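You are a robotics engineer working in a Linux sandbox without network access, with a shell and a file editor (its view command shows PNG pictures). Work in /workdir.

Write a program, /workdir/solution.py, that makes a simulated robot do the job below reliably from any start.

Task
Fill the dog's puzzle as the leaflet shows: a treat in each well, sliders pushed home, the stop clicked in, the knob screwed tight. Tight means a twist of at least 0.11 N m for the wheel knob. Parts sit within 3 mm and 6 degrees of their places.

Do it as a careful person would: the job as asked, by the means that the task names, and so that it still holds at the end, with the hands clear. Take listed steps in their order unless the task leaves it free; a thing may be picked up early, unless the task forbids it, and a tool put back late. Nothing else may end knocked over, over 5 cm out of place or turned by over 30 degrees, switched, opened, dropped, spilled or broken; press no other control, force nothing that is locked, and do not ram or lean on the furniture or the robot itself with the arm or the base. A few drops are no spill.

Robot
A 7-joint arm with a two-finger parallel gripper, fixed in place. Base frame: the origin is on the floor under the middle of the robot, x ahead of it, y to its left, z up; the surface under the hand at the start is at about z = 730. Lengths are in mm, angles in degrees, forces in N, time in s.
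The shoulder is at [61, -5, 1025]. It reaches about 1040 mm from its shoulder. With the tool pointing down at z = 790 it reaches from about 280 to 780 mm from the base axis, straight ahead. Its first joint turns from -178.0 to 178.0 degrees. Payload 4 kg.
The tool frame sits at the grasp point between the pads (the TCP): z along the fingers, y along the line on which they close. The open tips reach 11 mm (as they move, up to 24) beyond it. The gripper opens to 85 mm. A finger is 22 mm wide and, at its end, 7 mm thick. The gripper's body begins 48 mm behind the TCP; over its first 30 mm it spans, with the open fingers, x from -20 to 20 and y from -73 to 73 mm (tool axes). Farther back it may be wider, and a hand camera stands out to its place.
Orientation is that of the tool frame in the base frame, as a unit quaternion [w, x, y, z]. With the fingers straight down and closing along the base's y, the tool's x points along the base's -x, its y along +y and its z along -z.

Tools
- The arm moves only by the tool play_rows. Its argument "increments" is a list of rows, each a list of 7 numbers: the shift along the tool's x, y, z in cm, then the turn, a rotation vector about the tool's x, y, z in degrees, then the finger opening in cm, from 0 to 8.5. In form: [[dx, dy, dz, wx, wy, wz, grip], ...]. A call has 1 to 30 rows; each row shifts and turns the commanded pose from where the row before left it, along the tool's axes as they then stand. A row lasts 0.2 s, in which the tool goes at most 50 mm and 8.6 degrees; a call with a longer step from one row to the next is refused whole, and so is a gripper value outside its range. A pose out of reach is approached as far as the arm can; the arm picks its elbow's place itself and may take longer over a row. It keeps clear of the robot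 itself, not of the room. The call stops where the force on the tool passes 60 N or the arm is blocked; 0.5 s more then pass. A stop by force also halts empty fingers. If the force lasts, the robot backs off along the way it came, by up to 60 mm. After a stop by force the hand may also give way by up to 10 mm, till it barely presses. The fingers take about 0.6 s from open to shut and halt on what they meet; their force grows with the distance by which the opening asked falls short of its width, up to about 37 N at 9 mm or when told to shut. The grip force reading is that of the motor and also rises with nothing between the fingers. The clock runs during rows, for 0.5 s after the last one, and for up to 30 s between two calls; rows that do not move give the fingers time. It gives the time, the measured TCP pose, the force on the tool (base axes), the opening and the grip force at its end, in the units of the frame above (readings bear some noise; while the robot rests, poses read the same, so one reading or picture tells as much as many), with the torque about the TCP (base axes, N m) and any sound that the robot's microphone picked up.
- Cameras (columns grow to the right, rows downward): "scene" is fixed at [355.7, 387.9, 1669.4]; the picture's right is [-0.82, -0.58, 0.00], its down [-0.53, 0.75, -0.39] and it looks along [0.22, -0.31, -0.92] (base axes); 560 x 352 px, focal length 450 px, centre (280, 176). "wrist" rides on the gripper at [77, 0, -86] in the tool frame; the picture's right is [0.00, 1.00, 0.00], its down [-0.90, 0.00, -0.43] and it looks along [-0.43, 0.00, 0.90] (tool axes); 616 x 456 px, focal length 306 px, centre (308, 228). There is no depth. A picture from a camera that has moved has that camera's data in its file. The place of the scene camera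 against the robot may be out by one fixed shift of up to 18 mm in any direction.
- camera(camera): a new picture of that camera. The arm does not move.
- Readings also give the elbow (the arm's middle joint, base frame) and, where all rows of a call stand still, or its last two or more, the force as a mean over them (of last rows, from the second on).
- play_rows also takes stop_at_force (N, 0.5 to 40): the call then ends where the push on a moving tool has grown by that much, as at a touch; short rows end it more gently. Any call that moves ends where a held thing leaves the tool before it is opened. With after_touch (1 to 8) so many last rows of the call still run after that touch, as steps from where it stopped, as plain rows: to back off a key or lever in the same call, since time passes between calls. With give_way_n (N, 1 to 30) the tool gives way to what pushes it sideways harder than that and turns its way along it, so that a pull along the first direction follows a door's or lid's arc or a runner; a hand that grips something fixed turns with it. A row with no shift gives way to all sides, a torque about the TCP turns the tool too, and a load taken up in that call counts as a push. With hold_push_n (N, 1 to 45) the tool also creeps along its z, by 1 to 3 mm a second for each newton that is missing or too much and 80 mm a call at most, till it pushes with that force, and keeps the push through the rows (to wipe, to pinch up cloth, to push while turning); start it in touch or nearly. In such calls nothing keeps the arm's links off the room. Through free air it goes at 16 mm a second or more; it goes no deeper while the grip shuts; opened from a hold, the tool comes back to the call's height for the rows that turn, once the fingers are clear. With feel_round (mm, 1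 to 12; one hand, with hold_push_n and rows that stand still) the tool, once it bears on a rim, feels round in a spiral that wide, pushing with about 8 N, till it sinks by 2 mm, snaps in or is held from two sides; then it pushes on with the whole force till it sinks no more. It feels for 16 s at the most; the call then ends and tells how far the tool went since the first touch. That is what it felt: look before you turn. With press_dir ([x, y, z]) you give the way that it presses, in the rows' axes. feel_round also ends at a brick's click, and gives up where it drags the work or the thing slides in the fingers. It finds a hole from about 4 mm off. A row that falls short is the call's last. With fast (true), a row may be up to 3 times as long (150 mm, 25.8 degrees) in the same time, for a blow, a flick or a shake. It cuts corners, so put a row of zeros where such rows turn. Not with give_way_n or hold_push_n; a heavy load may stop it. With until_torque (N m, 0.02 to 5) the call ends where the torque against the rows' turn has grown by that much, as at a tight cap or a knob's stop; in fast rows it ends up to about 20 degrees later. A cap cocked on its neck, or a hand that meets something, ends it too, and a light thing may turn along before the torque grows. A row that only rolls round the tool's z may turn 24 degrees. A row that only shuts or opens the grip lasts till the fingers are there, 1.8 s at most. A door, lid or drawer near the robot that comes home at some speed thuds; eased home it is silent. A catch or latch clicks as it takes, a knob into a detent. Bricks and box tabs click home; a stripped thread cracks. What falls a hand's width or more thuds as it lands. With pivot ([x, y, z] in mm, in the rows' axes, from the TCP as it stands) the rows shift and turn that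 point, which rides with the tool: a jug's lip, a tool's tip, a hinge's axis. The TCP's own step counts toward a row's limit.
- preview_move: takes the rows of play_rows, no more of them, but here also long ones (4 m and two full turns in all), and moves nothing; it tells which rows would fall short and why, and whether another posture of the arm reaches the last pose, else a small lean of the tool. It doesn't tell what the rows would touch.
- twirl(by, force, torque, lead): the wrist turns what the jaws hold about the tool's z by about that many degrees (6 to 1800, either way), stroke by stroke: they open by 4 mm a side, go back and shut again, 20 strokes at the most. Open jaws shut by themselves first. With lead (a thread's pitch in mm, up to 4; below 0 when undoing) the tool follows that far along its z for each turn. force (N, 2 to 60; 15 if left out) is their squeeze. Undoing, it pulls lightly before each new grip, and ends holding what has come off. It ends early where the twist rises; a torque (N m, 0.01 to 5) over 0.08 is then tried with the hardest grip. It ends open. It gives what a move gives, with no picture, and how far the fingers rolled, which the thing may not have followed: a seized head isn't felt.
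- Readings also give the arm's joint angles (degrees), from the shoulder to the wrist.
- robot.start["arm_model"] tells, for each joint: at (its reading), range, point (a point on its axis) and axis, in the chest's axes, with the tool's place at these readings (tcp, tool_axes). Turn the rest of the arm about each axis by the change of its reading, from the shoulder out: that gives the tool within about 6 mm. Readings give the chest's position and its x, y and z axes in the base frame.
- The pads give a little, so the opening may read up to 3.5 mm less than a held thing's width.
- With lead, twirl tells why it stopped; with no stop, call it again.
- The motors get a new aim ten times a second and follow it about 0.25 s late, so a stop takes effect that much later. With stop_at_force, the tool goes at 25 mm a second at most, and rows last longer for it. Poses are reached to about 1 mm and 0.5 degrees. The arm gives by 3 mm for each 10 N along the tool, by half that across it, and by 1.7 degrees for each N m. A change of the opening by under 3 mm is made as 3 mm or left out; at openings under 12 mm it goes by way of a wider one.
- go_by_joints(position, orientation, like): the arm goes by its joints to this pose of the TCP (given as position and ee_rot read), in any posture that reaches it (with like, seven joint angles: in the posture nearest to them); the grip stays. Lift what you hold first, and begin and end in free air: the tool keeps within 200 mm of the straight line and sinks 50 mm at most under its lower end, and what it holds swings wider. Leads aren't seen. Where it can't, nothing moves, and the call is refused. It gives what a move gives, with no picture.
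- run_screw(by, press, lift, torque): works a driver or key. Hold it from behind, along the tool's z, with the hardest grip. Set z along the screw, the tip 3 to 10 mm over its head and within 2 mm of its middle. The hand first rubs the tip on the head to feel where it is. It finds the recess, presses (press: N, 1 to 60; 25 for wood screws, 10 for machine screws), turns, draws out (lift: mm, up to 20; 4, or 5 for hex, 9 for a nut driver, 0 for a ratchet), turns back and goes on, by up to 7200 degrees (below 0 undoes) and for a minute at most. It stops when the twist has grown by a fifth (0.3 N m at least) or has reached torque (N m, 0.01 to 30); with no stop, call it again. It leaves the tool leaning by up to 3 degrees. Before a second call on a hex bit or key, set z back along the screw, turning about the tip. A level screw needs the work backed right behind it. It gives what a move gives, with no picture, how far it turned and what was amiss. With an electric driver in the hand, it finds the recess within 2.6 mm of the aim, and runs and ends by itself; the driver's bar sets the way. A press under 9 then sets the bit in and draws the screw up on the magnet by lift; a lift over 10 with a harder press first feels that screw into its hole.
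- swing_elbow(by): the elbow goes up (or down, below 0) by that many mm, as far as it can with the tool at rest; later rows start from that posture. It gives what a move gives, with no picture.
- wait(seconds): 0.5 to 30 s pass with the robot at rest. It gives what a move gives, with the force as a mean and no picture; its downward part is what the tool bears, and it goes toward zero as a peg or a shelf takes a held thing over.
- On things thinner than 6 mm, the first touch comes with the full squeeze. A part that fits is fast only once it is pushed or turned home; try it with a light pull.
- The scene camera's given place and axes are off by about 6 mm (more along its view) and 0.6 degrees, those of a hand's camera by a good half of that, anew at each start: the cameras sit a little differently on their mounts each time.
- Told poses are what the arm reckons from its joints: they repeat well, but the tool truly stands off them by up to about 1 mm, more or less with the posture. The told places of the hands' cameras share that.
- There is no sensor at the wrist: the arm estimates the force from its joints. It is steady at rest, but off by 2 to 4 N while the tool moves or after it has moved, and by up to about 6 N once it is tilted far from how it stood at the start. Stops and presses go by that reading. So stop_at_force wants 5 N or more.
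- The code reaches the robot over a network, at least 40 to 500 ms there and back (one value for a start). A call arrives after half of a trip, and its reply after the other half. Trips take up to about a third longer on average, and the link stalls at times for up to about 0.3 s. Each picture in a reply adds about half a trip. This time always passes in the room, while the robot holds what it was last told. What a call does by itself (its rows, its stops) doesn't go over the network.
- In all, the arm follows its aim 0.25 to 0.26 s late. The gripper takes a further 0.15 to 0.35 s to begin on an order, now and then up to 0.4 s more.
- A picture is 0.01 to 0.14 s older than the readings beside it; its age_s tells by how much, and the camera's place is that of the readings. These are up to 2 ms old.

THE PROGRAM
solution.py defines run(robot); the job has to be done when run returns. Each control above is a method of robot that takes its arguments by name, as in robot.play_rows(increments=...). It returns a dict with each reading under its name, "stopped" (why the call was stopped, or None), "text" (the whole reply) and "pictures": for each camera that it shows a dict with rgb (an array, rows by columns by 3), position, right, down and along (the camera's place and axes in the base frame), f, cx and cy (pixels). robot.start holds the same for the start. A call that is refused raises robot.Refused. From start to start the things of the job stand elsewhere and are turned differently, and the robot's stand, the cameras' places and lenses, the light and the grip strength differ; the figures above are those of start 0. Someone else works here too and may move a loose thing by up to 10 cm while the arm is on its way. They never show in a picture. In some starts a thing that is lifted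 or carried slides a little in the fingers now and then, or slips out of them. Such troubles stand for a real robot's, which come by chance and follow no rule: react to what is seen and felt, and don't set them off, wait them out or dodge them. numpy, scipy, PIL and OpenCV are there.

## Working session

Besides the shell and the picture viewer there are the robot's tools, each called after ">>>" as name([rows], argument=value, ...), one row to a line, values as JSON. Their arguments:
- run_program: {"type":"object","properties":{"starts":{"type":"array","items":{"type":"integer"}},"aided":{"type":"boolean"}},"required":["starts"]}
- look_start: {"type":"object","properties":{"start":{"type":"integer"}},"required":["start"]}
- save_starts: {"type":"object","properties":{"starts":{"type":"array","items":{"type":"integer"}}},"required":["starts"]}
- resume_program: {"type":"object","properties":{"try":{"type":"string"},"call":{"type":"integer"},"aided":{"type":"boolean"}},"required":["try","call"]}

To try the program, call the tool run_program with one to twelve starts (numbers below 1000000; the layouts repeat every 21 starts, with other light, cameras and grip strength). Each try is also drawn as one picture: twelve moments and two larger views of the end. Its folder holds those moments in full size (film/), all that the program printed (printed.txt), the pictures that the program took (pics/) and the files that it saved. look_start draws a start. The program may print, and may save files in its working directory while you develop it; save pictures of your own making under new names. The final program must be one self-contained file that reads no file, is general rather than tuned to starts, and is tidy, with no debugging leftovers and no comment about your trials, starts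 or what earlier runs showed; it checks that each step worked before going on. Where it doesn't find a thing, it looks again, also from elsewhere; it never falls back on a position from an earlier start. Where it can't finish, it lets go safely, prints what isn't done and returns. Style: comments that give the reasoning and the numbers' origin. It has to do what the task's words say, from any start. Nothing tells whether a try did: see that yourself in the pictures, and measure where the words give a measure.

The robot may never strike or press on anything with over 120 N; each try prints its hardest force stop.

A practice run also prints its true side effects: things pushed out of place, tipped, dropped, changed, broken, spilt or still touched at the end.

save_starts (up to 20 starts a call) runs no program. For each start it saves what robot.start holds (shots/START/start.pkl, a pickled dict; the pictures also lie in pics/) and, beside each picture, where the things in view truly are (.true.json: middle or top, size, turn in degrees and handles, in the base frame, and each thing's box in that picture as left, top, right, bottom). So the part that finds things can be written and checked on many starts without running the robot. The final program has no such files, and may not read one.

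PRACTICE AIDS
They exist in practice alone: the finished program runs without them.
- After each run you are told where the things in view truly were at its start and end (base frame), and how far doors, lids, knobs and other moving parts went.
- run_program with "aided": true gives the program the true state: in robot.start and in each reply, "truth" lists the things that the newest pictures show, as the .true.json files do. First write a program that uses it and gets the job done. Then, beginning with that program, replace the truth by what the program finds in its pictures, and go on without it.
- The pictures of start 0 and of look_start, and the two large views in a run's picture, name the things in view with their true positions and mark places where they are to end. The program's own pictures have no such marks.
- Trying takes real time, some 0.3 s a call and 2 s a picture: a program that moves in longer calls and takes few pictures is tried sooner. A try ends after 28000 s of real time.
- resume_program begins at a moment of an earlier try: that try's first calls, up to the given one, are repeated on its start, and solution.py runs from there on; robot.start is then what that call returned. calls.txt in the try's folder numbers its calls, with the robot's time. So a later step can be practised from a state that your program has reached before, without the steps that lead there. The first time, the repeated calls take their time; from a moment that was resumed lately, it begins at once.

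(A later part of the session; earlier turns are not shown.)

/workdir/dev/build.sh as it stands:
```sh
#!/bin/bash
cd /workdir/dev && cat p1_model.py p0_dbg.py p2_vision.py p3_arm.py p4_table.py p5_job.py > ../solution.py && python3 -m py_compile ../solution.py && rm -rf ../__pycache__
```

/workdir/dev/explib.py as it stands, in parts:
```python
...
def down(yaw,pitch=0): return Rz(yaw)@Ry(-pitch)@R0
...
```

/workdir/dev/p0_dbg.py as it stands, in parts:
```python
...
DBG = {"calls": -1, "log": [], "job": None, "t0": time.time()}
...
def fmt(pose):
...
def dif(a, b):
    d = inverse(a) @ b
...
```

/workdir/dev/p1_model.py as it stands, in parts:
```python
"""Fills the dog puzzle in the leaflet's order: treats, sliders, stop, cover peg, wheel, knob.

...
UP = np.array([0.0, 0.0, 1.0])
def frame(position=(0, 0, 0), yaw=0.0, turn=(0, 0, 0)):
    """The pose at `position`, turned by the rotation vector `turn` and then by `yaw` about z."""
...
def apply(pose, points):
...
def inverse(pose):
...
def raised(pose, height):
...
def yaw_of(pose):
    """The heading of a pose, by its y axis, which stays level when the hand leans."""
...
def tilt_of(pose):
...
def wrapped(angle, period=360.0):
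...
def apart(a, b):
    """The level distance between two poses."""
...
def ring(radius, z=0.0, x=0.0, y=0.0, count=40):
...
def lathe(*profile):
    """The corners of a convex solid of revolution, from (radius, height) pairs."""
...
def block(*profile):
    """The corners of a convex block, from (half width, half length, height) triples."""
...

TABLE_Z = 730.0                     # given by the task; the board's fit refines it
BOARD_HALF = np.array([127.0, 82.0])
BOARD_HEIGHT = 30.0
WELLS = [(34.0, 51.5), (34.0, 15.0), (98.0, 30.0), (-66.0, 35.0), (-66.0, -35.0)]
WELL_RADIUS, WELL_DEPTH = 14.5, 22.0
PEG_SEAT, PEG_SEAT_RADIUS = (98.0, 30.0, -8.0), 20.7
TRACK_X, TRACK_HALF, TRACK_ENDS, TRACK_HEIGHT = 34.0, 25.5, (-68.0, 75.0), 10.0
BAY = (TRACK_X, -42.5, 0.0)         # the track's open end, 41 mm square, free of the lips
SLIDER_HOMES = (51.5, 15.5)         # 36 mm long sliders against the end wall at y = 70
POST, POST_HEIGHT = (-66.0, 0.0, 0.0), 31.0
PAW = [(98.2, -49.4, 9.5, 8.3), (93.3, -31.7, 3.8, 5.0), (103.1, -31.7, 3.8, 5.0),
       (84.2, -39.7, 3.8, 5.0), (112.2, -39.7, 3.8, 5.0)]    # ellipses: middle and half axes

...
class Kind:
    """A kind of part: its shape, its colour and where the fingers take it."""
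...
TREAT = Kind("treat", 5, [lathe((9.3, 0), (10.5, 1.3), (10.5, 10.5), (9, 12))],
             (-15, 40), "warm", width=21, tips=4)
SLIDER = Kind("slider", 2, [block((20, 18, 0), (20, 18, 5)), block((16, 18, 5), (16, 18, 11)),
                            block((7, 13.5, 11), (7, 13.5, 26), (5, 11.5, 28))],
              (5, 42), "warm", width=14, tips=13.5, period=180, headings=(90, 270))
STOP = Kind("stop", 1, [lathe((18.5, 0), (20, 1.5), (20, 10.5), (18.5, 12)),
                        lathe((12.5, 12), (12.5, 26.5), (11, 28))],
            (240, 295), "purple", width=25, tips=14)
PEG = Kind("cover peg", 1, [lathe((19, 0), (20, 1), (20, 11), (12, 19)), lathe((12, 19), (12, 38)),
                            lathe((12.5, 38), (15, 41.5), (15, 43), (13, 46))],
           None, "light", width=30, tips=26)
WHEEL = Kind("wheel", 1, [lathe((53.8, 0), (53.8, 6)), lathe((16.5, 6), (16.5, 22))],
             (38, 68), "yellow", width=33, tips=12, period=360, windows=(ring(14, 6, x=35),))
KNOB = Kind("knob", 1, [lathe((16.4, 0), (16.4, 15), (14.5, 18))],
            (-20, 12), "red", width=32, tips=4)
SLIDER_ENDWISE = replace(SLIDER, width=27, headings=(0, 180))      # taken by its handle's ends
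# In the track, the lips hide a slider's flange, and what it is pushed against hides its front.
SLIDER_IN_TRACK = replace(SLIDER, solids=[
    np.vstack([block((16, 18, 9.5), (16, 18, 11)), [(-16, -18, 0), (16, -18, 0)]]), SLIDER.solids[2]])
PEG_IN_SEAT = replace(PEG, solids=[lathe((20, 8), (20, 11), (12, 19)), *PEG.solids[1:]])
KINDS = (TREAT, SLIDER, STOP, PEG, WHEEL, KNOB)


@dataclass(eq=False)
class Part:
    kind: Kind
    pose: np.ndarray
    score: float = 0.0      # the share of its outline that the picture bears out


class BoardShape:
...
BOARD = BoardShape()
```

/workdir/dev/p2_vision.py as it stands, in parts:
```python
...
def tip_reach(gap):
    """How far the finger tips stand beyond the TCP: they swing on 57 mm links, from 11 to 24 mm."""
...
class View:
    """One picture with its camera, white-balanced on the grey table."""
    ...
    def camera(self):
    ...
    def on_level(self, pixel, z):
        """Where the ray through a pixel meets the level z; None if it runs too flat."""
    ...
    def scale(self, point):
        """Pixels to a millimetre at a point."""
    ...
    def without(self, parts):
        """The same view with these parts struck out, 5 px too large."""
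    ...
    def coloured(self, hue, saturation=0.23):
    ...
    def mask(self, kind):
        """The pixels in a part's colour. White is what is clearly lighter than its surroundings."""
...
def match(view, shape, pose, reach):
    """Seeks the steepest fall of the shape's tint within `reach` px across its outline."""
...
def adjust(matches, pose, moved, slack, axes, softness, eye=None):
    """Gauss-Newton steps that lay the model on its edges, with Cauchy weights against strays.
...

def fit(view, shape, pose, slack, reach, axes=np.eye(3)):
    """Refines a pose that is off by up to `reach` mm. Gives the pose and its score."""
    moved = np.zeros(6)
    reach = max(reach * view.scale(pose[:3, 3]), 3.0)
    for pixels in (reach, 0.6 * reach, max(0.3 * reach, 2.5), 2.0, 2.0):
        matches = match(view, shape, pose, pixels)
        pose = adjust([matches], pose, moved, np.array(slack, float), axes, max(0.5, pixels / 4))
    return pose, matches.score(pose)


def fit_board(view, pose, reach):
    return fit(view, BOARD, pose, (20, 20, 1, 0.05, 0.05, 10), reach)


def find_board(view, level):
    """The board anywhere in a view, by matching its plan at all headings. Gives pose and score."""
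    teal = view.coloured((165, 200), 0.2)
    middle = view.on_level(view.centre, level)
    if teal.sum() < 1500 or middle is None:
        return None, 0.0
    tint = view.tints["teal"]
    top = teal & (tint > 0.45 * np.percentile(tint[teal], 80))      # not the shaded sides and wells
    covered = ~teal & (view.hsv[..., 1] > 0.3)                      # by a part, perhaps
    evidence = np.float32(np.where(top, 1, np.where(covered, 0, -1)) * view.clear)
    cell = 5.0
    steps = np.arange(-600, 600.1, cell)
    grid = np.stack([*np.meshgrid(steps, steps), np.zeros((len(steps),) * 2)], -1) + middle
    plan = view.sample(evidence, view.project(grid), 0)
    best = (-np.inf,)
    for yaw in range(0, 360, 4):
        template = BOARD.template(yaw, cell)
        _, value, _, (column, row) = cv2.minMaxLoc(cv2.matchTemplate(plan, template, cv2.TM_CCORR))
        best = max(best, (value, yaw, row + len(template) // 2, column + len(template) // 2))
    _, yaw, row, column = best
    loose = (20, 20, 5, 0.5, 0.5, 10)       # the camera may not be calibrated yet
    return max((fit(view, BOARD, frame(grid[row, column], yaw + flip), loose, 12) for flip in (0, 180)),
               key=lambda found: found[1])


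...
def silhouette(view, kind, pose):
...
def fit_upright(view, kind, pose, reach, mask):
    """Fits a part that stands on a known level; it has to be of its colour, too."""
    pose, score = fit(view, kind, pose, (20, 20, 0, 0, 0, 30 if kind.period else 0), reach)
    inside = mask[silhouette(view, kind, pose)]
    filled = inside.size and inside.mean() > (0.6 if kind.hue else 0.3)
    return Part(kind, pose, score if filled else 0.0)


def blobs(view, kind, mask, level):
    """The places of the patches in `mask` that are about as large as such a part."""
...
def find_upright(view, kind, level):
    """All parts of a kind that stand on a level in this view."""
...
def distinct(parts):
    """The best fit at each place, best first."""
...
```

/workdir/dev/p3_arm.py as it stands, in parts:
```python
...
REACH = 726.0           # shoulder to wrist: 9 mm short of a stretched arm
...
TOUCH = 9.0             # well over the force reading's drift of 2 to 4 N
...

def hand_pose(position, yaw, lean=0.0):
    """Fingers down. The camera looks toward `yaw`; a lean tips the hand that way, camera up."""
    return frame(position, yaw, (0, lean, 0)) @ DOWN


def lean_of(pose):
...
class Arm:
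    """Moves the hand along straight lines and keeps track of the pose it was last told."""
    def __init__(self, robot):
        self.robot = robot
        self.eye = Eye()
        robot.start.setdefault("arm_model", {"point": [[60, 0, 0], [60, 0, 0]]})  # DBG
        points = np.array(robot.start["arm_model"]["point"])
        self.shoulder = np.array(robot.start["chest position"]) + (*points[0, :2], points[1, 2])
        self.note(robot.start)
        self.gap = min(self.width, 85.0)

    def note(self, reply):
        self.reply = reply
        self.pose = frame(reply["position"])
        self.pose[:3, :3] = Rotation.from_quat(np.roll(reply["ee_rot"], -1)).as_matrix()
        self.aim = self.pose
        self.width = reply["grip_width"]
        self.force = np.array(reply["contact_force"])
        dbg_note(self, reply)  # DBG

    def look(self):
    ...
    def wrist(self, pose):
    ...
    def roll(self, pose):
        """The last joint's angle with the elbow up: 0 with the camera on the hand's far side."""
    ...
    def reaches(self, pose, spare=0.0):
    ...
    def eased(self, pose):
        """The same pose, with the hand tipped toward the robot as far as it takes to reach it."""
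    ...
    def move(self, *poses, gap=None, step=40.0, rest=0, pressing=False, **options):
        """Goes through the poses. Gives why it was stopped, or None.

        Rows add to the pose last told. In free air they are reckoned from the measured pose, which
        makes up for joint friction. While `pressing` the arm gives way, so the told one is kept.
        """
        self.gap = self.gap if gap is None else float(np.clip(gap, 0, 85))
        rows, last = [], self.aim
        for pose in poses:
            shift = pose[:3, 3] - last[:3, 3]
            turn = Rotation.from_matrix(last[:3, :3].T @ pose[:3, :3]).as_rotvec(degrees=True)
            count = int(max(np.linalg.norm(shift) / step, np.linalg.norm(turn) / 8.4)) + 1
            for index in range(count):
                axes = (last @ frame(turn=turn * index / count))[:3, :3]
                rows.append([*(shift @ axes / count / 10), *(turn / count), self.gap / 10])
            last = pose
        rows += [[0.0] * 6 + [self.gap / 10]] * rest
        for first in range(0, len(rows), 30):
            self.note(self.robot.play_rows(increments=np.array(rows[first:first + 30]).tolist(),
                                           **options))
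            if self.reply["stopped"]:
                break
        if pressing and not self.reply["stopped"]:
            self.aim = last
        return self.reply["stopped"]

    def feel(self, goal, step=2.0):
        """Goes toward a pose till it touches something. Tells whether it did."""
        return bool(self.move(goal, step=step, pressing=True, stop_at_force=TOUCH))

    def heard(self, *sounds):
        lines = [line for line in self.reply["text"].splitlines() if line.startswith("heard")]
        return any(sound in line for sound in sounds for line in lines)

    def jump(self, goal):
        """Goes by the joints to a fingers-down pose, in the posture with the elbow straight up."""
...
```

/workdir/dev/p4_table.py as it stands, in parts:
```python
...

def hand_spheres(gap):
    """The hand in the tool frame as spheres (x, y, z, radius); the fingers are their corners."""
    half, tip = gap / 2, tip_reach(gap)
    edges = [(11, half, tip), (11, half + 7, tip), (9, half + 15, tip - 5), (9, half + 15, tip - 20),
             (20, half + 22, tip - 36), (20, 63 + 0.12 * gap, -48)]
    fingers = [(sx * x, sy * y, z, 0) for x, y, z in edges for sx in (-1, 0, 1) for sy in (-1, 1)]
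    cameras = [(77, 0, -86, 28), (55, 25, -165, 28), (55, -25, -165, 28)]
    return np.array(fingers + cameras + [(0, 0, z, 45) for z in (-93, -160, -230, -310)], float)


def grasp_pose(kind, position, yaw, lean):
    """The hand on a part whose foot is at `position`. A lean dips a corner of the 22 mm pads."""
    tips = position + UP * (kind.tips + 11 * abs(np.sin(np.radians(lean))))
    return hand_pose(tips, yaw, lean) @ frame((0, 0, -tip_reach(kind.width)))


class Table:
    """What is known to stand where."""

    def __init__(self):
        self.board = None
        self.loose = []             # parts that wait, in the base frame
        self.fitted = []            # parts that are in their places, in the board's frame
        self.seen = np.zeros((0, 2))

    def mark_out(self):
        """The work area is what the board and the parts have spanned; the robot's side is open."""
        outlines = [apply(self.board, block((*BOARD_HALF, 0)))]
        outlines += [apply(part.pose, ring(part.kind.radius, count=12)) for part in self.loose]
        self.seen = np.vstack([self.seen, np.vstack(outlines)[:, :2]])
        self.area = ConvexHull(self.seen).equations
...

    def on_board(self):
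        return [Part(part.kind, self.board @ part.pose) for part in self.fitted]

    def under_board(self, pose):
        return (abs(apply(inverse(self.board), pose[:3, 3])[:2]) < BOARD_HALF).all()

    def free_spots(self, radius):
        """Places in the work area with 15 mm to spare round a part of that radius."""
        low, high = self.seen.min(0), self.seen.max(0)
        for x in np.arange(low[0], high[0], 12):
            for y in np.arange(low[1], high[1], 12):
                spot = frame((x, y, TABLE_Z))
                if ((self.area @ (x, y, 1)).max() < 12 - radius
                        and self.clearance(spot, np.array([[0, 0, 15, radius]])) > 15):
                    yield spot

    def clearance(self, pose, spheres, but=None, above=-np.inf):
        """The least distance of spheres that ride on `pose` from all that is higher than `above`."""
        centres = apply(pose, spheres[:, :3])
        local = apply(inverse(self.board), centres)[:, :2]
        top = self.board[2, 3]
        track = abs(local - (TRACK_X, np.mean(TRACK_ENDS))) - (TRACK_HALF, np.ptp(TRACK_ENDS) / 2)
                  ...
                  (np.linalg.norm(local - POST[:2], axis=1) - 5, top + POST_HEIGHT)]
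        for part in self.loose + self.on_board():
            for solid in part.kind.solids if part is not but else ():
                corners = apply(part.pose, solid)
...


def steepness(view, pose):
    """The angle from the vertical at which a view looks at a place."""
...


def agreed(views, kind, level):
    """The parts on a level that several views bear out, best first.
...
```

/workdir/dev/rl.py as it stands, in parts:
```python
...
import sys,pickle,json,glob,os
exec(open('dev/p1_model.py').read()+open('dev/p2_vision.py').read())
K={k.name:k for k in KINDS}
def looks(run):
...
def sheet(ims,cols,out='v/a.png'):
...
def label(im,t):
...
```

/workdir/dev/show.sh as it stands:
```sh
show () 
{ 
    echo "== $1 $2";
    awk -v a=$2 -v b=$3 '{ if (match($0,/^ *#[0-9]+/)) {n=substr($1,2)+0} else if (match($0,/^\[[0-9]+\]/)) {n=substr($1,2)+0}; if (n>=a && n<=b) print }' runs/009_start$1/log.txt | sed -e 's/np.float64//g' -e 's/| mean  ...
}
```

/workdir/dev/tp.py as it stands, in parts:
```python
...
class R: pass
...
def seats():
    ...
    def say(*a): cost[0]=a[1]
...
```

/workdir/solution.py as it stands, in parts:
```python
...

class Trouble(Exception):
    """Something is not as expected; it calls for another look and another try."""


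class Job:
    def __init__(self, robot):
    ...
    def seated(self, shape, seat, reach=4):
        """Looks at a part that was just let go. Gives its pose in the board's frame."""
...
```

```bash
cd /workdir; python3 - <<'E'
exec(open('dev/rl.py').read())
L=looks('009_start108'); L9=looks('009_start109')
ims=[label(cv2.imread(M[c]['file'])[...,::-1].copy(),c) for M,c in ((L,66),(L,198),(L9,117),(L9,139))]
sheet(ims,2)
for M,c,n in ((L,66,'treat'),(L,198,'wheel'),(L9,117,'slider'),(L9,139,'slider')):
    print(c,[(t['centre'],t['yaw'],t['tilt']) for t in M[c]['truth'] if n in t['name']], [(k,p[:3,3].round(1),round(yaw_of(p))) for k,p in M[c]['loose'] if n in k])
E
```

```text
66 [([580.0, -7.0, 744.0], 171.0, 0), ([626.0, 37.0, 766.0], 82.0, 180), ([579.0, 30.0, 744.0], -111.0, 0), ([395.0, 195.0, 736.0], 145.0, 0), ([354.0, 230.0, 736.0], 83.0, 0)] [('treat', array([394.2, 195.5, 730. ]), 0), ('treat', array([353.2, 230.3, 730. ]), 0)]
198 [([534.0, 326.0, 741.0], 6.0, 0), ([668.0, 150.0, 739.0], 73.0, 0)] [('wheel', array([534.8, 325.6, 730. ]), 29)]
117 [([621.0, 170.0, 774.0], -88.0, 0), ([543.0, -61.0, 744.0], -50.0, 0)] [('slider', array([543.3, -63.4, 730. ]), 39)]
139 [([621.0, 170.0, 774.0], -88.0, 0), ([543.0, -61.0, 744.0], -50.0, 0)] [('slider', array([542.3, -60. , 730. ]), 41)]
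```

View /workdir/v/a.png

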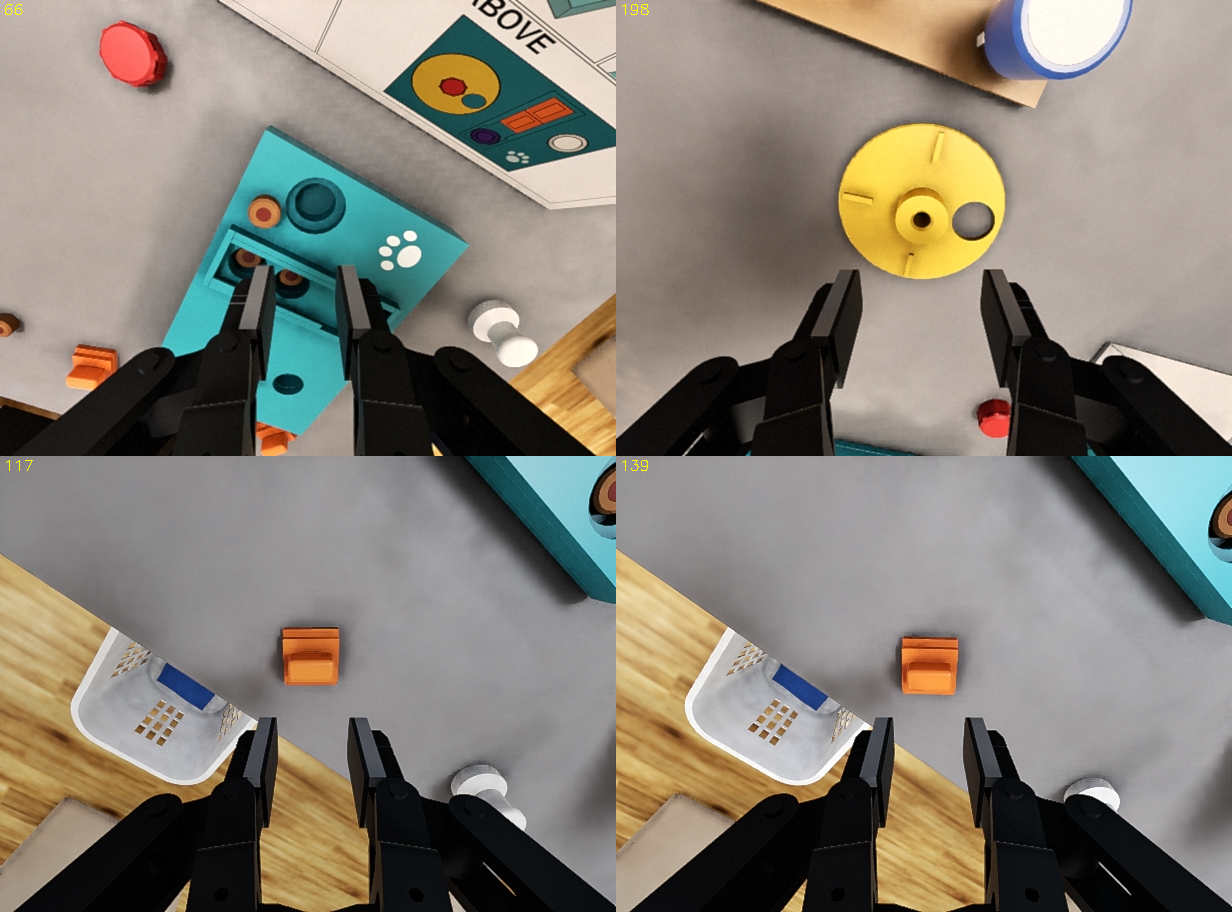

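```bash
cd /workdir; source dev/show.sh; show 105 176 197 170 ; show 108 258 276 170 | grep -v '^    #'; show 109 226 245 170 | grep -v '^    #'; python3 - <<'E'
exec(open('dev/rl.py').read())
N={'treat':'round dog treat','slider':'slider','stop':'track stop','cover peg':'cover peg','wheel':'window wheel','knob':'wheel knob'}
import glob
for d in sorted(glob.glob('runs/009*')):
    L=looks(os.path.basename(d))
    prev=None
    for c,r in L.items():
        if r['held'] and r['truth']:
            n,p=r['held']; k=K[n]
            exp=apply(r['tool']@p,(0,0,k.height/2))
            ts=[t for t in r['truth'] if t['name']==N[n]]
            if not ts: continue
            t=min(ts,key=lambda t:np.linalg.norm(np.subtract(t['centre'],exp)))
            e=r['tool'][:3,:3].T@(np.array(t['centre'])-exp)
            if np.abs(e).max()>2.2 or (t['tilt']>3 and t['tilt']<177): print(d[-3:],c,n,e.round(1),t['tilt'],'w',r['gap'])
E
```

```text
== 105 176
    #176 R732 t256.9 [710.3, 146.8, 796.3] y-51.7 l0.4 F[0.7, 1.8, -0.3] Tz0.0 w36.0 0.2 J-41,98  
    #177 R734 t258.5 [709.6, 146.5, 871.2] y-51.7 l0.4 F[-1.1, 0.7, 0.7] Tz-0.04 w36.0 0.1 J-42,100  
    #178 R736 picture
[178]   board 1.0 d[ 0.  -0.2 -0.2] r[ 0.  0. -0.]
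[178]   confirm stop 0.67 d[-0.7 -0.7 -0. ] r[0. 0. 0.]
[178] STEP cover peg []
[178]   plan [  1.1 280.    0. ]
    #179 R737 t259.6 [709.5, 146.4, 870.7] y-51.7 l0.4 F[-1.1, 0.7, 0.5] Tz-0.04 w36.0 0.0 J-42,100  
    #180 R742 t262.2 [607.6, -103.9, 853.8] y-80.1 l0.1 F[-0.2, 0.8, -0.7] Tz-0.05 w45.9 0.0 J-40,87  
    #181 R743 picture
[181]   seen (608.0,-104.2,730.0 y-0.0) 0.98 d[0.3 0.2 0. ] r[0. 0. 0.]
    #182 R745 t263.5 [608.3, -104.1, 808.1] y-80.0 l-0.1 F[1.0, -0.5, 0.0] Tz0.0 w45.9 0.1 J-38,85  
    #183 R748 t265.3 [607.9, -104.2, 778.6] y-80.0 l-0.1 F[-1.3, 0.4, 1.3] Tz0.09 w45.9 0.1 J-37,84  
    #184 R753 t267.4 [607.8, -104.2, 778.7] y-80.0 l-0.1 F[-1.3, 0.4, 1.4] Tz0.08 w29.1 56.2 J-37,84  
    #185 R754 picture
[185]   raw [ 0.9  0.2 -0.9] [0. 0. 0.]
    #186 R757 t268.8 [608.1, -104.3, 835.4] y-80.2 l-0.2 F[0.3, 0.9, 0.4] Tz-0.02 w28.8 55.8 J-39,87  
    #187 R765 t272.6 [650.4, 224.8, 820.5] y-71.4 l0.2 F[0.5, 1.9, -0.2] Tz-0.03 w28.8 56.5 J-37,69  
    #188 R766 picture
[188]   raw [ 1.3  1.  -2.3] [ 0.  0. -0.]
[188]   held 0.45 -0.5 first 0.2
[188] TROUBLE the cover peg has slid in the fingers
    #189 R769 t273.8 [650.4, 224.7, 820.7] y-71.4 l0.2 F[0.8, 2.0, -0.2] Tz-0.03 w28.8 56.4 J-37,69  
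    #190 R770 picture
    #191 R774 t275.4 [650.1, 225.1, 834.2] y-71.4 l0.2 F[0.9, 1.4, -1.2] Tz-0.02 w28.8 56.6 J-38,69  
    #192 R778 t277.2 [615.1, 299.6, 799.0] y-81.4 l-0.2 F[-0.5, 0.0, -1.0] Tz0.01 w28.8 56.2 J-35,52  
    #193 R785 t280.0 [616.6, 299.6, 778.3] y-81.2 l-0.2 F[0.5, -0.9, 0.8] Tz-0.06 w28.8 56.1 J-35,52 TOUCH 
    #194 R787 t281.6 [616.5, 299.7, 778.4] y-81.2 l0.1 F[-0.1, -0.5, 0.0] Tz0.09 w45.0 0.0 J-34,52  
    #195 R790 t283.2 [616.1, 299.8, 853.1] y-81.2 l-0.0 F[0.5, 0.3, -0.2] Tz-0.12 w45.0 0.0 J-36,54  
[195] guess [661. 122. 760.]
    #196 R792 t284.8 [616.8, 299.5, 1040.3] y-81.2 l-0.0 F[-0.1, 1.1, 0.5] Tz-0.01 w45.0 0.0 J-35,62  
    #197 R797 t288.1 [579.8, -128.1, 1040.1] y-90.0 l-0.0 F[-0.3, -0.1, -0.6] Tz-0.1 w84.9 0.1 J-40,88  
== 108 258
[260]   seen (668.9,149.9,730.0 y-0.0) 0.99 d[-0.3 -0.7  0. ] r[0. 0. 0.]
[264]   raw [-1.2 -0.   1.9] [ 0.  0. -0.]
[267]   raw [-2.2 -0.  -0.4] [-0. -0. -0.]
[267]   held 0.87 -2.2 first 0.2
[267] TROUBLE the knob has slid in the fingers
[274] guess [546. -23. 760.]
== 109 226
[226]   board 1.0 d[-0.3 -0.2  0. ] r[-0.  -0.  -0.1]
[226]   confirm wheel 1.0 d[-0.6 -0.   0. ] r[ 0.1  0.1 -0.1]
[226] STEP knob []
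[226]   plan [  0.5 310.    0. ]
[229]   seen (432.6,446.0,730.0 y-0.0) 0.99 d[ 0.6 -0.4  0. ] r[0. 0. 0.]
[233]   raw [-1.4 -0.3  1.8] [ 0.  0. -0.]
[236]   raw [-1.8 -0.3 -1.9] [ 0.  0. -0.]
[236]   held 0.79 -2.5 first -0.0
[236] TROUBLE the knob has slid in the fingers
[243] guess [568. 203. 760.]
105 188 cover peg [ 0.8  2.  -1.2] 5 w 28.8
105 190 cover peg [ 0.9  2.  -2. ] 5 w 28.8
106 199 wheel [-3.1  0.1 -1.4] 1 w 29.4
106 202 wheel [-3.6  0.3 -1.1] 0 w 29.4
108 63 treat [ -1.9 -28.2  25.6] 180 w 14.8
108 267 knob [ 0.8 -0.  -3.2] 0 w 31.2
108 269 knob [ 0.7 -0.2 -3.3] 0 w 31.2
109 107 slider [ 0.2 -0.   2.2] 0 w 14.0
109 236 knob [-0.2 -0.1 -3.6] 0 w 31.2
109 238 knob [-0.4 -0.  -3.6] 0 w 31.2
111 92 treat [-0.4  0.2  2.2] 0 w 20.0
```

```bash
cd /workdir; python3 - <<'E'
exec(open('dev/rl.py').read())
L=looks('009_start108')
for c in (22,55,59,63,66,94):
    print(c,[(t['centre'],t['yaw'],t['tilt']) for t in L[c]['truth'] if 'treat' in t['name']])
import glob
for d in sorted(glob.glob('runs/009*')):
    L=looks(os.path.basename(d))
    out=set()
    for c,r in L.items():
        for t in r['truth'] or []:
            if 'treat' in t['name'] and t['tilt']>3 and not r['held']: out.add((t['centre'][2],t['tilt']))
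    print(d,out)
E
cat runs/009_start108/printed.txt | tail -20; sed -n 58,66p runs/009_start108/calls.txt | cut -c1-200
```

```text
22 [([378.0, 13.0, 736.0], 168.0, 0), ([535.0, 203.0, 736.0], -28.0, 0), ([464.0, 137.0, 736.0], -99.0, 0), ([395.0, 195.0, 736.0], 145.0, 0), ([354.0, 230.0, 736.0], 83.0, 0)]
55 [([580.0, -7.0, 744.0], 171.0, 0), ([535.0, 203.0, 736.0], -28.0, 0), ([579.0, 30.0, 744.0], -111.0, 0), ([395.0, 195.0, 736.0], 145.0, 0), ([354.0, 230.0, 736.0], 83.0, 0)]
59 [([580.0, -7.0, 744.0], 171.0, 0), ([535.0, 203.0, 736.0], -28.0, 0), ([579.0, 30.0, 744.0], -111.0, 0), ([395.0, 195.0, 736.0], 145.0, 0), ([354.0, 230.0, 736.0], 83.0, 0)]
63 [([580.0, -7.0, 744.0], 171.0, 0), ([626.0, 37.0, 766.0], 82.0, 180), ([579.0, 30.0, 744.0], -111.0, 0), ([395.0, 195.0, 736.0], 145.0, 0), ([354.0, 230.0, 736.0], 83.0, 0)]
66 [([580.0, -7.0, 744.0], 171.0, 0), ([626.0, 37.0, 766.0], 82.0, 180), ([579.0, 30.0, 744.0], -111.0, 0), ([395.0, 195.0, 736.0], 145.0, 0), ([354.0, 230.0, 736.0], 83.0, 0)]
94 [([580.0, -7.0, 744.0], 171.0, 0), ([644.0, 8.0, 744.0], 103.0, 180), ([579.0, 30.0, 744.0], -111.0, 0), ([395.0, 195.0, 736.0], 145.0, 0), ([354.0, 230.0, 736.0], 83.0, 0)]
runs/009_start101 set()
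runs/009_start102 set()
runs/009_start103 set()
runs/009_start104 set()
runs/009_start105 set()
runs/009_start106 set()
runs/009_start107 set()
runs/009_start108 {(744.0, 180), (766.0, 180)}
runs/009_start109 set()
runs/009_start111 set()
runs/009_start112 set()
runs/009_start113 set()
58 88.0 s play_rows
59 88.1 s camera
60 89.5 s play_rows
61 92.1 s play_rows
62 93.1 s play_rows
63 93.2 s camera
64 94.4 s play_rows
65 95.7 s play_rows
66 95.8 s camera
```

```bash
cd /workdir; cat runs/00[789]*/log.txt | grep '^    #' | sed -E 's/^.* J-?[0-9]+,-?[0-9]+ //' | sed -E 's/mean force: \[[^]]*\]//; s/-?[0-9]+(\.[0-9]+)?/N/g' | grep -v picture | sort | uniq -c | sort -rn | cut -c1-260 | head -30
for d in runs/009*; do echo -n "$d "; tac $d/log.txt | awk '/lowered/{print; exit}' | tr '\n' ' '; grep twirled $d/log.txt | tail -1 | cut -d' ' -f4- | cut -d'r' -f1-2 | tr '\n' ' '; grep -o 'fingers rolled: [0-9]*' $d/log.txt | head -3 | awk '{s+=$3} END {print s}'; done
grep -h 'held' runs/009*/log.txt | grep -v TROUBLE | grep -v '#' | awk '{print $3, $4}' | sort -n | head -12 | tr '\n' ';'; echo; grep -h 'confirm' runs/009*/log.txt | sed -E 's/^\[[0-9]+\] +confirm //' | sed 's/cover peg/peg/' | sort -k2 -n | head -12
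```

```text
   2648  
     51 TOUCH 
     43 the twist at the wrist rose to the torque asked for  | fingers rolled: N | strokes: N | stopped: the twist at the wrist rose to the torque asked for
     34   | fingers rolled: N | strokes: N
     15   | heard: snap
      1 stopped in row N: the held thing left the tool; the commanded pose is now the measured one 
      1 stopped in row N: it sank and bears again, or is held from two sides; the commanded pose is now the measured one  | the tool went since the first touch: [N, N, N]
      1 TOUCH heard: snap
      1   | the tool went since the first touch: [N, N, N]
runs/009_start101 [196]   lowered d[ 0.1  0.3 -8. ] r[ 0.2 -0.3  0.2] twirled d[ 0.4  0.8 -3. ]  1899
runs/009_start102 [249]   lowered d[-0.   0.5 -7.3] r[-0.3 -0.2 -0.1] twirled d[ 0.2  0.1 -1.6]  1909
runs/009_start103 [197]   lowered d[-0.2  0.4 -8.1] r[-0.  -0.1 -0.1] twirled d[-1.  -0.2 -3. ]  1899
runs/009_start104 [193]   lowered d[-0.3 -0.1 -7.5] r[-0.2  0.1  0.2] twirled d[ 0.  -0.1 -1.8]  1886
runs/009_start105 [252]   lowered d[-0.6  0.2 -7.7] r[-0.   0.   0.1] twirled d[ 0.2  0.4 -2.2]  1901
runs/009_start106 [227]   lowered d[-0.4 -0.4 -7.9] r[0.1 0.1 0.4] twirled d[-0.1 -0.4 -1.7]  1893
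runs/009_start107 [215]   lowered d[ 0.6 -0.4 -7.7] r[-0.1  0.1 -0. ] twirled d[ 0.6 -0.5  0.1]  1900
runs/009_start108 [299]   lowered d[-0.1  0.1 -7.9] r[-0.2 -0.1 -0.1] twirled d[ 0.6  0.1 -3.5]  1905
runs/009_start109 [268]   lowered d[-0.6 -0.1 -7.7] r[ 0.   0.  -0.2] twirled d[-0.8 -0.1 -1.6]  1909
runs/009_start111 [195]   lowered d[ 0.  -0.3 -8.4] r[0.  0.  0.2] twirled d[ 0.1  0.1 -2.5]  2001
runs/009_start112 [194]   lowered d[-0.5  0.2 -8. ] r[ 0.1 -0.1  0.1] twirled d[-0.2  0.3 -0.7]  1893
runs/009_start113 
0.45 -0.5;0.7 0.1;0.76 0.2;0.76 0.6;0.78 0.1;0.78 0.2;0.78 0.4;0.78 0.8;0.79 -2.5;0.8 0.2;0.8 0.3;0.84 0.2;
stop 0.58 d[-0.  -0.7 -0. ] r[-0. -0. -0.]
stop 0.59 d[-0.2 -0.8 -0. ] r[-0.  0. -0.]
stop 0.64 d[-0.1 -0.9 -0. ] r[0. 0. 0.]
stop 0.67 d[ 0.2 -0.8 -0. ] r[ 0. -0. -0.]
stop 0.67 d[-0.7 -0.7 -0. ] r[0. 0. 0.]
stop 0.75 d[-0.6  0.7  0. ] r[ 0. -0. -0.]
stop 0.77 d[ 0.6 -0.9  0. ] r[ 0.  0. -0.]
stop 0.79 d[0.7 0.6 0. ] r[ 0. -0.  0.]
stop 0.8 d[ 0.7 -0.6 -0. ] r[-0. -0. -0.]
stop 0.83 d[ 0.6 -0.8 -0. ] r[-0. -0. -0.]
slider 0.88 d[0.1 0.5 0. ] r[-0.   0.  -0.4]
slider 0.89 d[0.1 0.4 0. ] r[-0.  -0.   0.3]
```

```bash
cd /workdir; mkdir -p dev/old2; cp dev/p*.py dev/old2/; python3 - <<'E'
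import re
def sub(path, old, new, count=1):
    s=open(path).read()
    assert old in s, (path, old)
    open(path,'w').write(s.replace(old,new) if count==0 else s.replace(old,new,count))
p='dev/p1_model.py'
sub(p,"TABLE_Z = 730.0                     # given by the task; the board's fit refines it","TABLE_Z = 730.0                     # given by the task")
sub(p,"POST, POST_HEIGHT = (-66.0, 0.0, 0.0), 31.0\n","""POST, POST_HEIGHT = (-66.0, 0.0, 0.0), 31.0
KNOB_SEAT, PITCH = (-66.0, 0.0, 23.0), 1.5      # the post's thread: 5.3 turns over its top 8 mm
""")
sub(p,"""# In the track, the lips hide a slider's flange, and what it is pushed against hides its front.
SLIDER_IN_TRACK = replace(SLIDER, solids=[
    np.vstack([block((16, 18, 9.5), (16, 18, 11)), [(-16, -18, 0), (16, -18, 0)]]), SLIDER.solids[2]])
PEG_IN_SEAT = replace(PEG, solids=[lathe((20, 8), (20, 11), (12, 19)), *PEG.solids[1:]])
KINDS = (TREAT, SLIDER, STOP, PEG, WHEEL, KNOB)
""","""KINDS = (TREAT, SLIDER, STOP, PEG, WHEEL, KNOB)

# What shows of a part in its seat: the track's walls and lips and the peg's recess hide the rest.
SEATED = {
    SLIDER: replace(SLIDER, solids=[
        np.vstack([block((16, 18, 9.5), (16, 18, 11)), [(-16, -18, 0), (16, -18, 0)]]),
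        SLIDER.solids[2]]),
    STOP: replace(STOP, solids=[lathe((20, 9.5), (20, 10.5), (18.5, 12)), STOP.solids[1]]),
    PEG: replace(PEG, solids=[lathe((20, 8), (20, 11), (12, 19)), *PEG.solids[1:]])}
""")
p='dev/p2_vision.py'
sub(p,'''def fit(view, shape, pose, slack, reach, axes=np.eye(3)):
    """Refines a pose that is off by up to `reach` mm. Gives the pose and its score."""
    moved = np.zeros(6)
    reach = max(reach * view.scale(pose[:3, 3]), 3.0)
    for pixels in (reach, 0.6 * reach, max(0.3 * reach, 2.5), 2.0, 2.0):
        matches = match(view, shape, pose, pixels)
        pose = adjust([matches], pose, moved, np.array(slack, float), axes, max(0.5, pixels / 4))
    return pose, matches.score(pose)


def fit_board(view, pose, reach):
    return fit(view, BOARD, pose, (20, 20, 1, 0.05, 0.05, 10), reach)
''','''def fit(views, shape, pose, slack, reach, axes=np.eye(3)):
    """Refines a pose that is off by up to `reach` mm. Gives the pose and its score."""
    moved = np.zeros(6)
    reach = max(reach * views[0].scale(pose[:3, 3]), 3.0)
    for pixels in (reach, 0.6 * reach, max(0.3 * reach, 2.5), 2.0, 2.0):
        matches = [match(view, shape, pose, pixels) for view in views]
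        pose = adjust(matches, pose, moved, np.array(slack, float), axes, max(0.5, pixels / 4))
    return pose, float(np.mean([m.score(pose) for m in matches]))


def fit_board(view, pose, reach, calibrated=True):
    """Till the camera is calibrated, the board may seem too high or low, and tilted."""
    slack = (20, 20, 1, 0.05, 0.05, 10) if calibrated else (20, 20, 5, 0.5, 0.5, 10)
    return fit([view], BOARD, pose, slack, reach)
''')
sub(p,'''    loose = (20, 20, 5, 0.5, 0.5, 10)       # the camera may not be calibrated yet
    return max((fit(view, BOARD, frame(grid[row, column], yaw + flip), loose, 12) for flip in (0, 180)),
               key=lambda found: found[1])
''','''    return max((fit_board(view, frame(grid[row, column], yaw + flip), 12, calibrated=False)
                for flip in (0, 180)), key=lambda found: found[1])


def consensus(found):
    """Of (view, board pose, score) triples, the views and poses that most agree on, the best last.

    A view of only one end of the board may fit it just as well turned round.
    """
    found = sorted((item for item in found if item[2] > 0.5), key=lambda item: item[2])
    groups = [[(view, other) for view, other, _ in found if apart(pose, other) < 30
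               and abs(wrapped(yaw_of(pose) - yaw_of(other))) < 10] for _, pose, _ in found[::-1]]
    return max(groups, key=len, default=[])
''')
sub(p,"    pose, score = fit(view, kind, pose, (20, 20, 0, 0, 0, 30 if kind.period else 0), reach)","    pose, score = fit([view], kind, pose, (20, 20, 0, 0, 0, 30 if kind.period else 0), reach)")
s=open(p).read()
t=open('dev/p4_table.py').read()
i=t.index('def steepness')
s=s.rstrip('\n')+'\n\n\n'+t[i:].rstrip('\n')+'''


def strays(views, kind):
    """Places at any height where patches of a part's colour line up in several views, best first."""
    masks, found = [view.mask(kind) for view in views], []
    for level in TABLE_Z + np.arange(-9, 66, 6):
        patches = [list(blobs(view, kind, mask, level)) for view, mask in zip(views, masks)]
        for spot in sum(patches, []):
            misses = [min((apart(spot, other) for other in each), default=np.inf) for each in patches]
            found.append(Part(kind, spot, sum(max(1 - miss / kind.radius, 0) for miss in misses)))
    return distinct([part for part in found if part.score > 1.5])


def fit_fallen(views, kind, spot):
    """Fits a part that may lie any way up, from several close views at once."""
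    middle, fits = UP * kind.corners[:, 2].mean(), []
    for turn in Rotation.random(100, random_state=0).as_rotvec(degrees=True):
        start = spot @ frame(middle, turn=turn) @ frame(-middle)
        fits.append(Part(kind, *fit(views, kind, start, (10, 10, 10, 40, 40, 40), 6)))
    part = max(fits, key=lambda found: found.score)
    if kind is TREAT and tilt_of(part.pose) > 90:       # its faces are alike
        part.pose = part.pose @ frame(UP * kind.height, turn=(180, 0, 0))
    return part
'''
open(p,'w').write(s)
open('dev/p4_table.py','w').write(t[:i].rstrip('\n')+'\n')

p='dev/p3_arm.py'
sub(p,'''def hand_pose(position''','''class Trouble(Exception):
    """Something is not as expected; it calls for another look and another try."""


def hand_pose(position''')
sub(p,'''        self.note(robot.start)
''','''        self.heard = ""
        self.note(robot.start)
''')
sub(p,'''        self.force = np.array(reply["contact_force"])
''','''        self.force = np.array(reply["contact_force"])
        self.heard += "".join(line for line in reply["text"].splitlines() if line.startswith("heard"))
''')
sub(p,'''        """Goes through the poses. Gives why it was stopped, or None.
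''','''        """Goes through the poses. Tells whether one of the `options` ended the move.
''')
sub(p,'''            if self.reply["stopped"]:
                break
        if pressing and not self.reply["stopped"]:
            self.aim = last
        return self.reply["stopped"]
''','''            stopped = self.reply["stopped"]
            if stopped and (not options or "left the tool" in stopped):
                raise Trouble(stopped)
            if stopped:
                return True
        if pressing:
            self.aim = last
        return False
''')
sub(p,'''        return bool(self.move(goal, step=step, pressing=True, stop_at_force=TOUCH))

    def heard(self, *sounds):
        lines = [line for line in self.reply["text"].splitlines() if line.startswith("heard")]
        return any(sound in line for sound in sounds for line in lines)
''','''        return self.move(goal, step=step, pressing=True, stop_at_force=TOUCH)

    def twirl(self, by, **options):
        """Turns the knob, following its thread. Gives how far that has taken it down."""
        self.note(self.robot.twirl(by=float(by), force=20, lead=float(np.sign(by) * PITCH), **options))
        self.gap = self.width
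        return np.sign(by) * abs(self.reply["fingers rolled"]) / 360 * PITCH
''')

p='dev/p4_table.py'
sub(p,'''class Table:''','''def righting_grasps(part):
    """Ways to take a tipped part, with the jaws level and across its axis.

    Gives the part's kind as it is gripped, the hand, and the lean at which the part would stand.
    """
    kind, pose = part.kind, part.pose
    across = np.cross(UP, pose[:3, 2])
    if kind is SLIDER:
        endwise = abs(pose[2, 1]) < abs(pose[2, 0])
        kind, across = (SLIDER_ENDWISE, pose[:3, 1]) if endwise else (SLIDER, pose[:3, 0])
    heading = np.degrees(np.arctan2(-across[0], across[1]))
    overturned = tilt_of(pose) > 140        # then only its foot can be got at
    if overturned:
        kind = replace(kind, width=np.ptp(apply(frame(yaw=-heading) @ pose, kind.corners)[:, 1]))
    for yaw in (heading, heading + 180):
        axis = (frame(yaw=-yaw) @ pose)[:3, 2]
        tilt = np.degrees(np.arctan2(axis[0], axis[2]))
        for lean in range(LEANS[0], LEANS[1] + 1, 10):
            # The pads bear 6 mm from their tips, with their corners no nearer to the foot than usual.
            slant = np.radians(lean - tilt)
            height = 4 if overturned else kind.tips + 11 * abs(np.sin(slant)) + 6 * abs(np.cos(slant))
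            hand = hand_pose(apply(pose, UP * height), yaw, lean)
            yield kind, hand @ frame((0, 0, 6 - tip_reach(kind.width))), lean - tilt


class Table:''')
sub(p,'''def hand_spheres(gap):''','''LEANS = (-20, 50)       # beyond these, the camera or the gripper's body nears the table


def hand_spheres(gap):''')
sub(p,'''def grasp_pose(''','''def lowest(pose, spheres):
    return (apply(pose, spheres[:, :3])[:, 2] - spheres[:, 3]).min()


def grasp_pose(''')
sub(p,'''        self.seen = np.zeros((0, 2))

    def mark_out(self):
        """The work area is what the board and the parts have spanned; the robot's side is open."""
        outlines = [apply(self.board, block((*BOARD_HALF, 0)))]
        outlines += [apply(part.pose, ring(part.kind.radius, count=12)) for part in self.loose]
''','''        self.begun = None           # a part that is in its seat but not yet home, likewise
        self.seen = np.zeros((0, 2))

    def mark_out(self, parts=()):
        """The work area is what the board and the parts have spanned; the robot's side is open."""
        outlines = [apply(self.board, block((*BOARD_HALF, 0)))]
        outlines += [ring(part.kind.radius, 0, *part.pose[:2, 3], count=12) for part in parts]
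''')
sub(p,'''    def on_board(self):
        return [Part(part.kind, self.board @ part.pose) for part in self.fitted]

    def under_board(self, pose):
        return (abs(apply(inverse(self.board), pose[:3, 3])[:2]) < BOARD_HALF).all()
''','''    def beyond(self, pose):
        """How far outside the work area a place lies."""
        return (self.area @ (*pose[:2, 3], 1)).max()

    def on_board(self, begun=True):
        parts = self.fitted + [self.begun] * (begun and self.begun is not None)
        return [Part(part.kind, self.board @ part.pose) for part in parts]

    def missing(self, kind):
        """How many parts of a kind are unaccounted for."""
        return kind.count - sum(part.kind is kind for part in self.loose + self.on_board())

    def empty_wells(self):
        return [well for well in WELLS if all(apart(part.pose, frame((*well, 0))) > 1
                                              for part in self.fitted if part.kind is TREAT)]

    def level_at(self, pose):
        """What a loose part would stand on there: the table or the board. None at wells and seats."""
        local = inverse(self.board) @ pose
        if (abs(local[:2, 3]) > BOARD_HALF).any():
            return TABLE_Z
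        taken = [self.board @ frame((*well, 0)) for well in WELLS] + [part.pose for part in self.on_board()]
        return self.board[2, 3] if all(apart(pose, other) > 15 for other in taken) else None
''')
sub(p,'''                if ((self.area @ (x, y, 1)).max() < 12 - radius
''','''                if (self.beyond(spot) < 12 - radius
''')
sub(p,"for part in self.loose + self.on_board():\n            for solid","for part in self.loose + self.on_board(begun=False):\n            for solid")
E
cat > dev/p5_job.py <<'E'

# ---------------------------------------------------------------------------------- the job

SURVEY_Z = 1040.0       # the tips pass 35 mm over the leaflet
CLOSE_Z = 890.0         # from here the board just fits into the picture
HOVER = 75.0            # from this far over a grasp, the camera sees the part clear of the fingers
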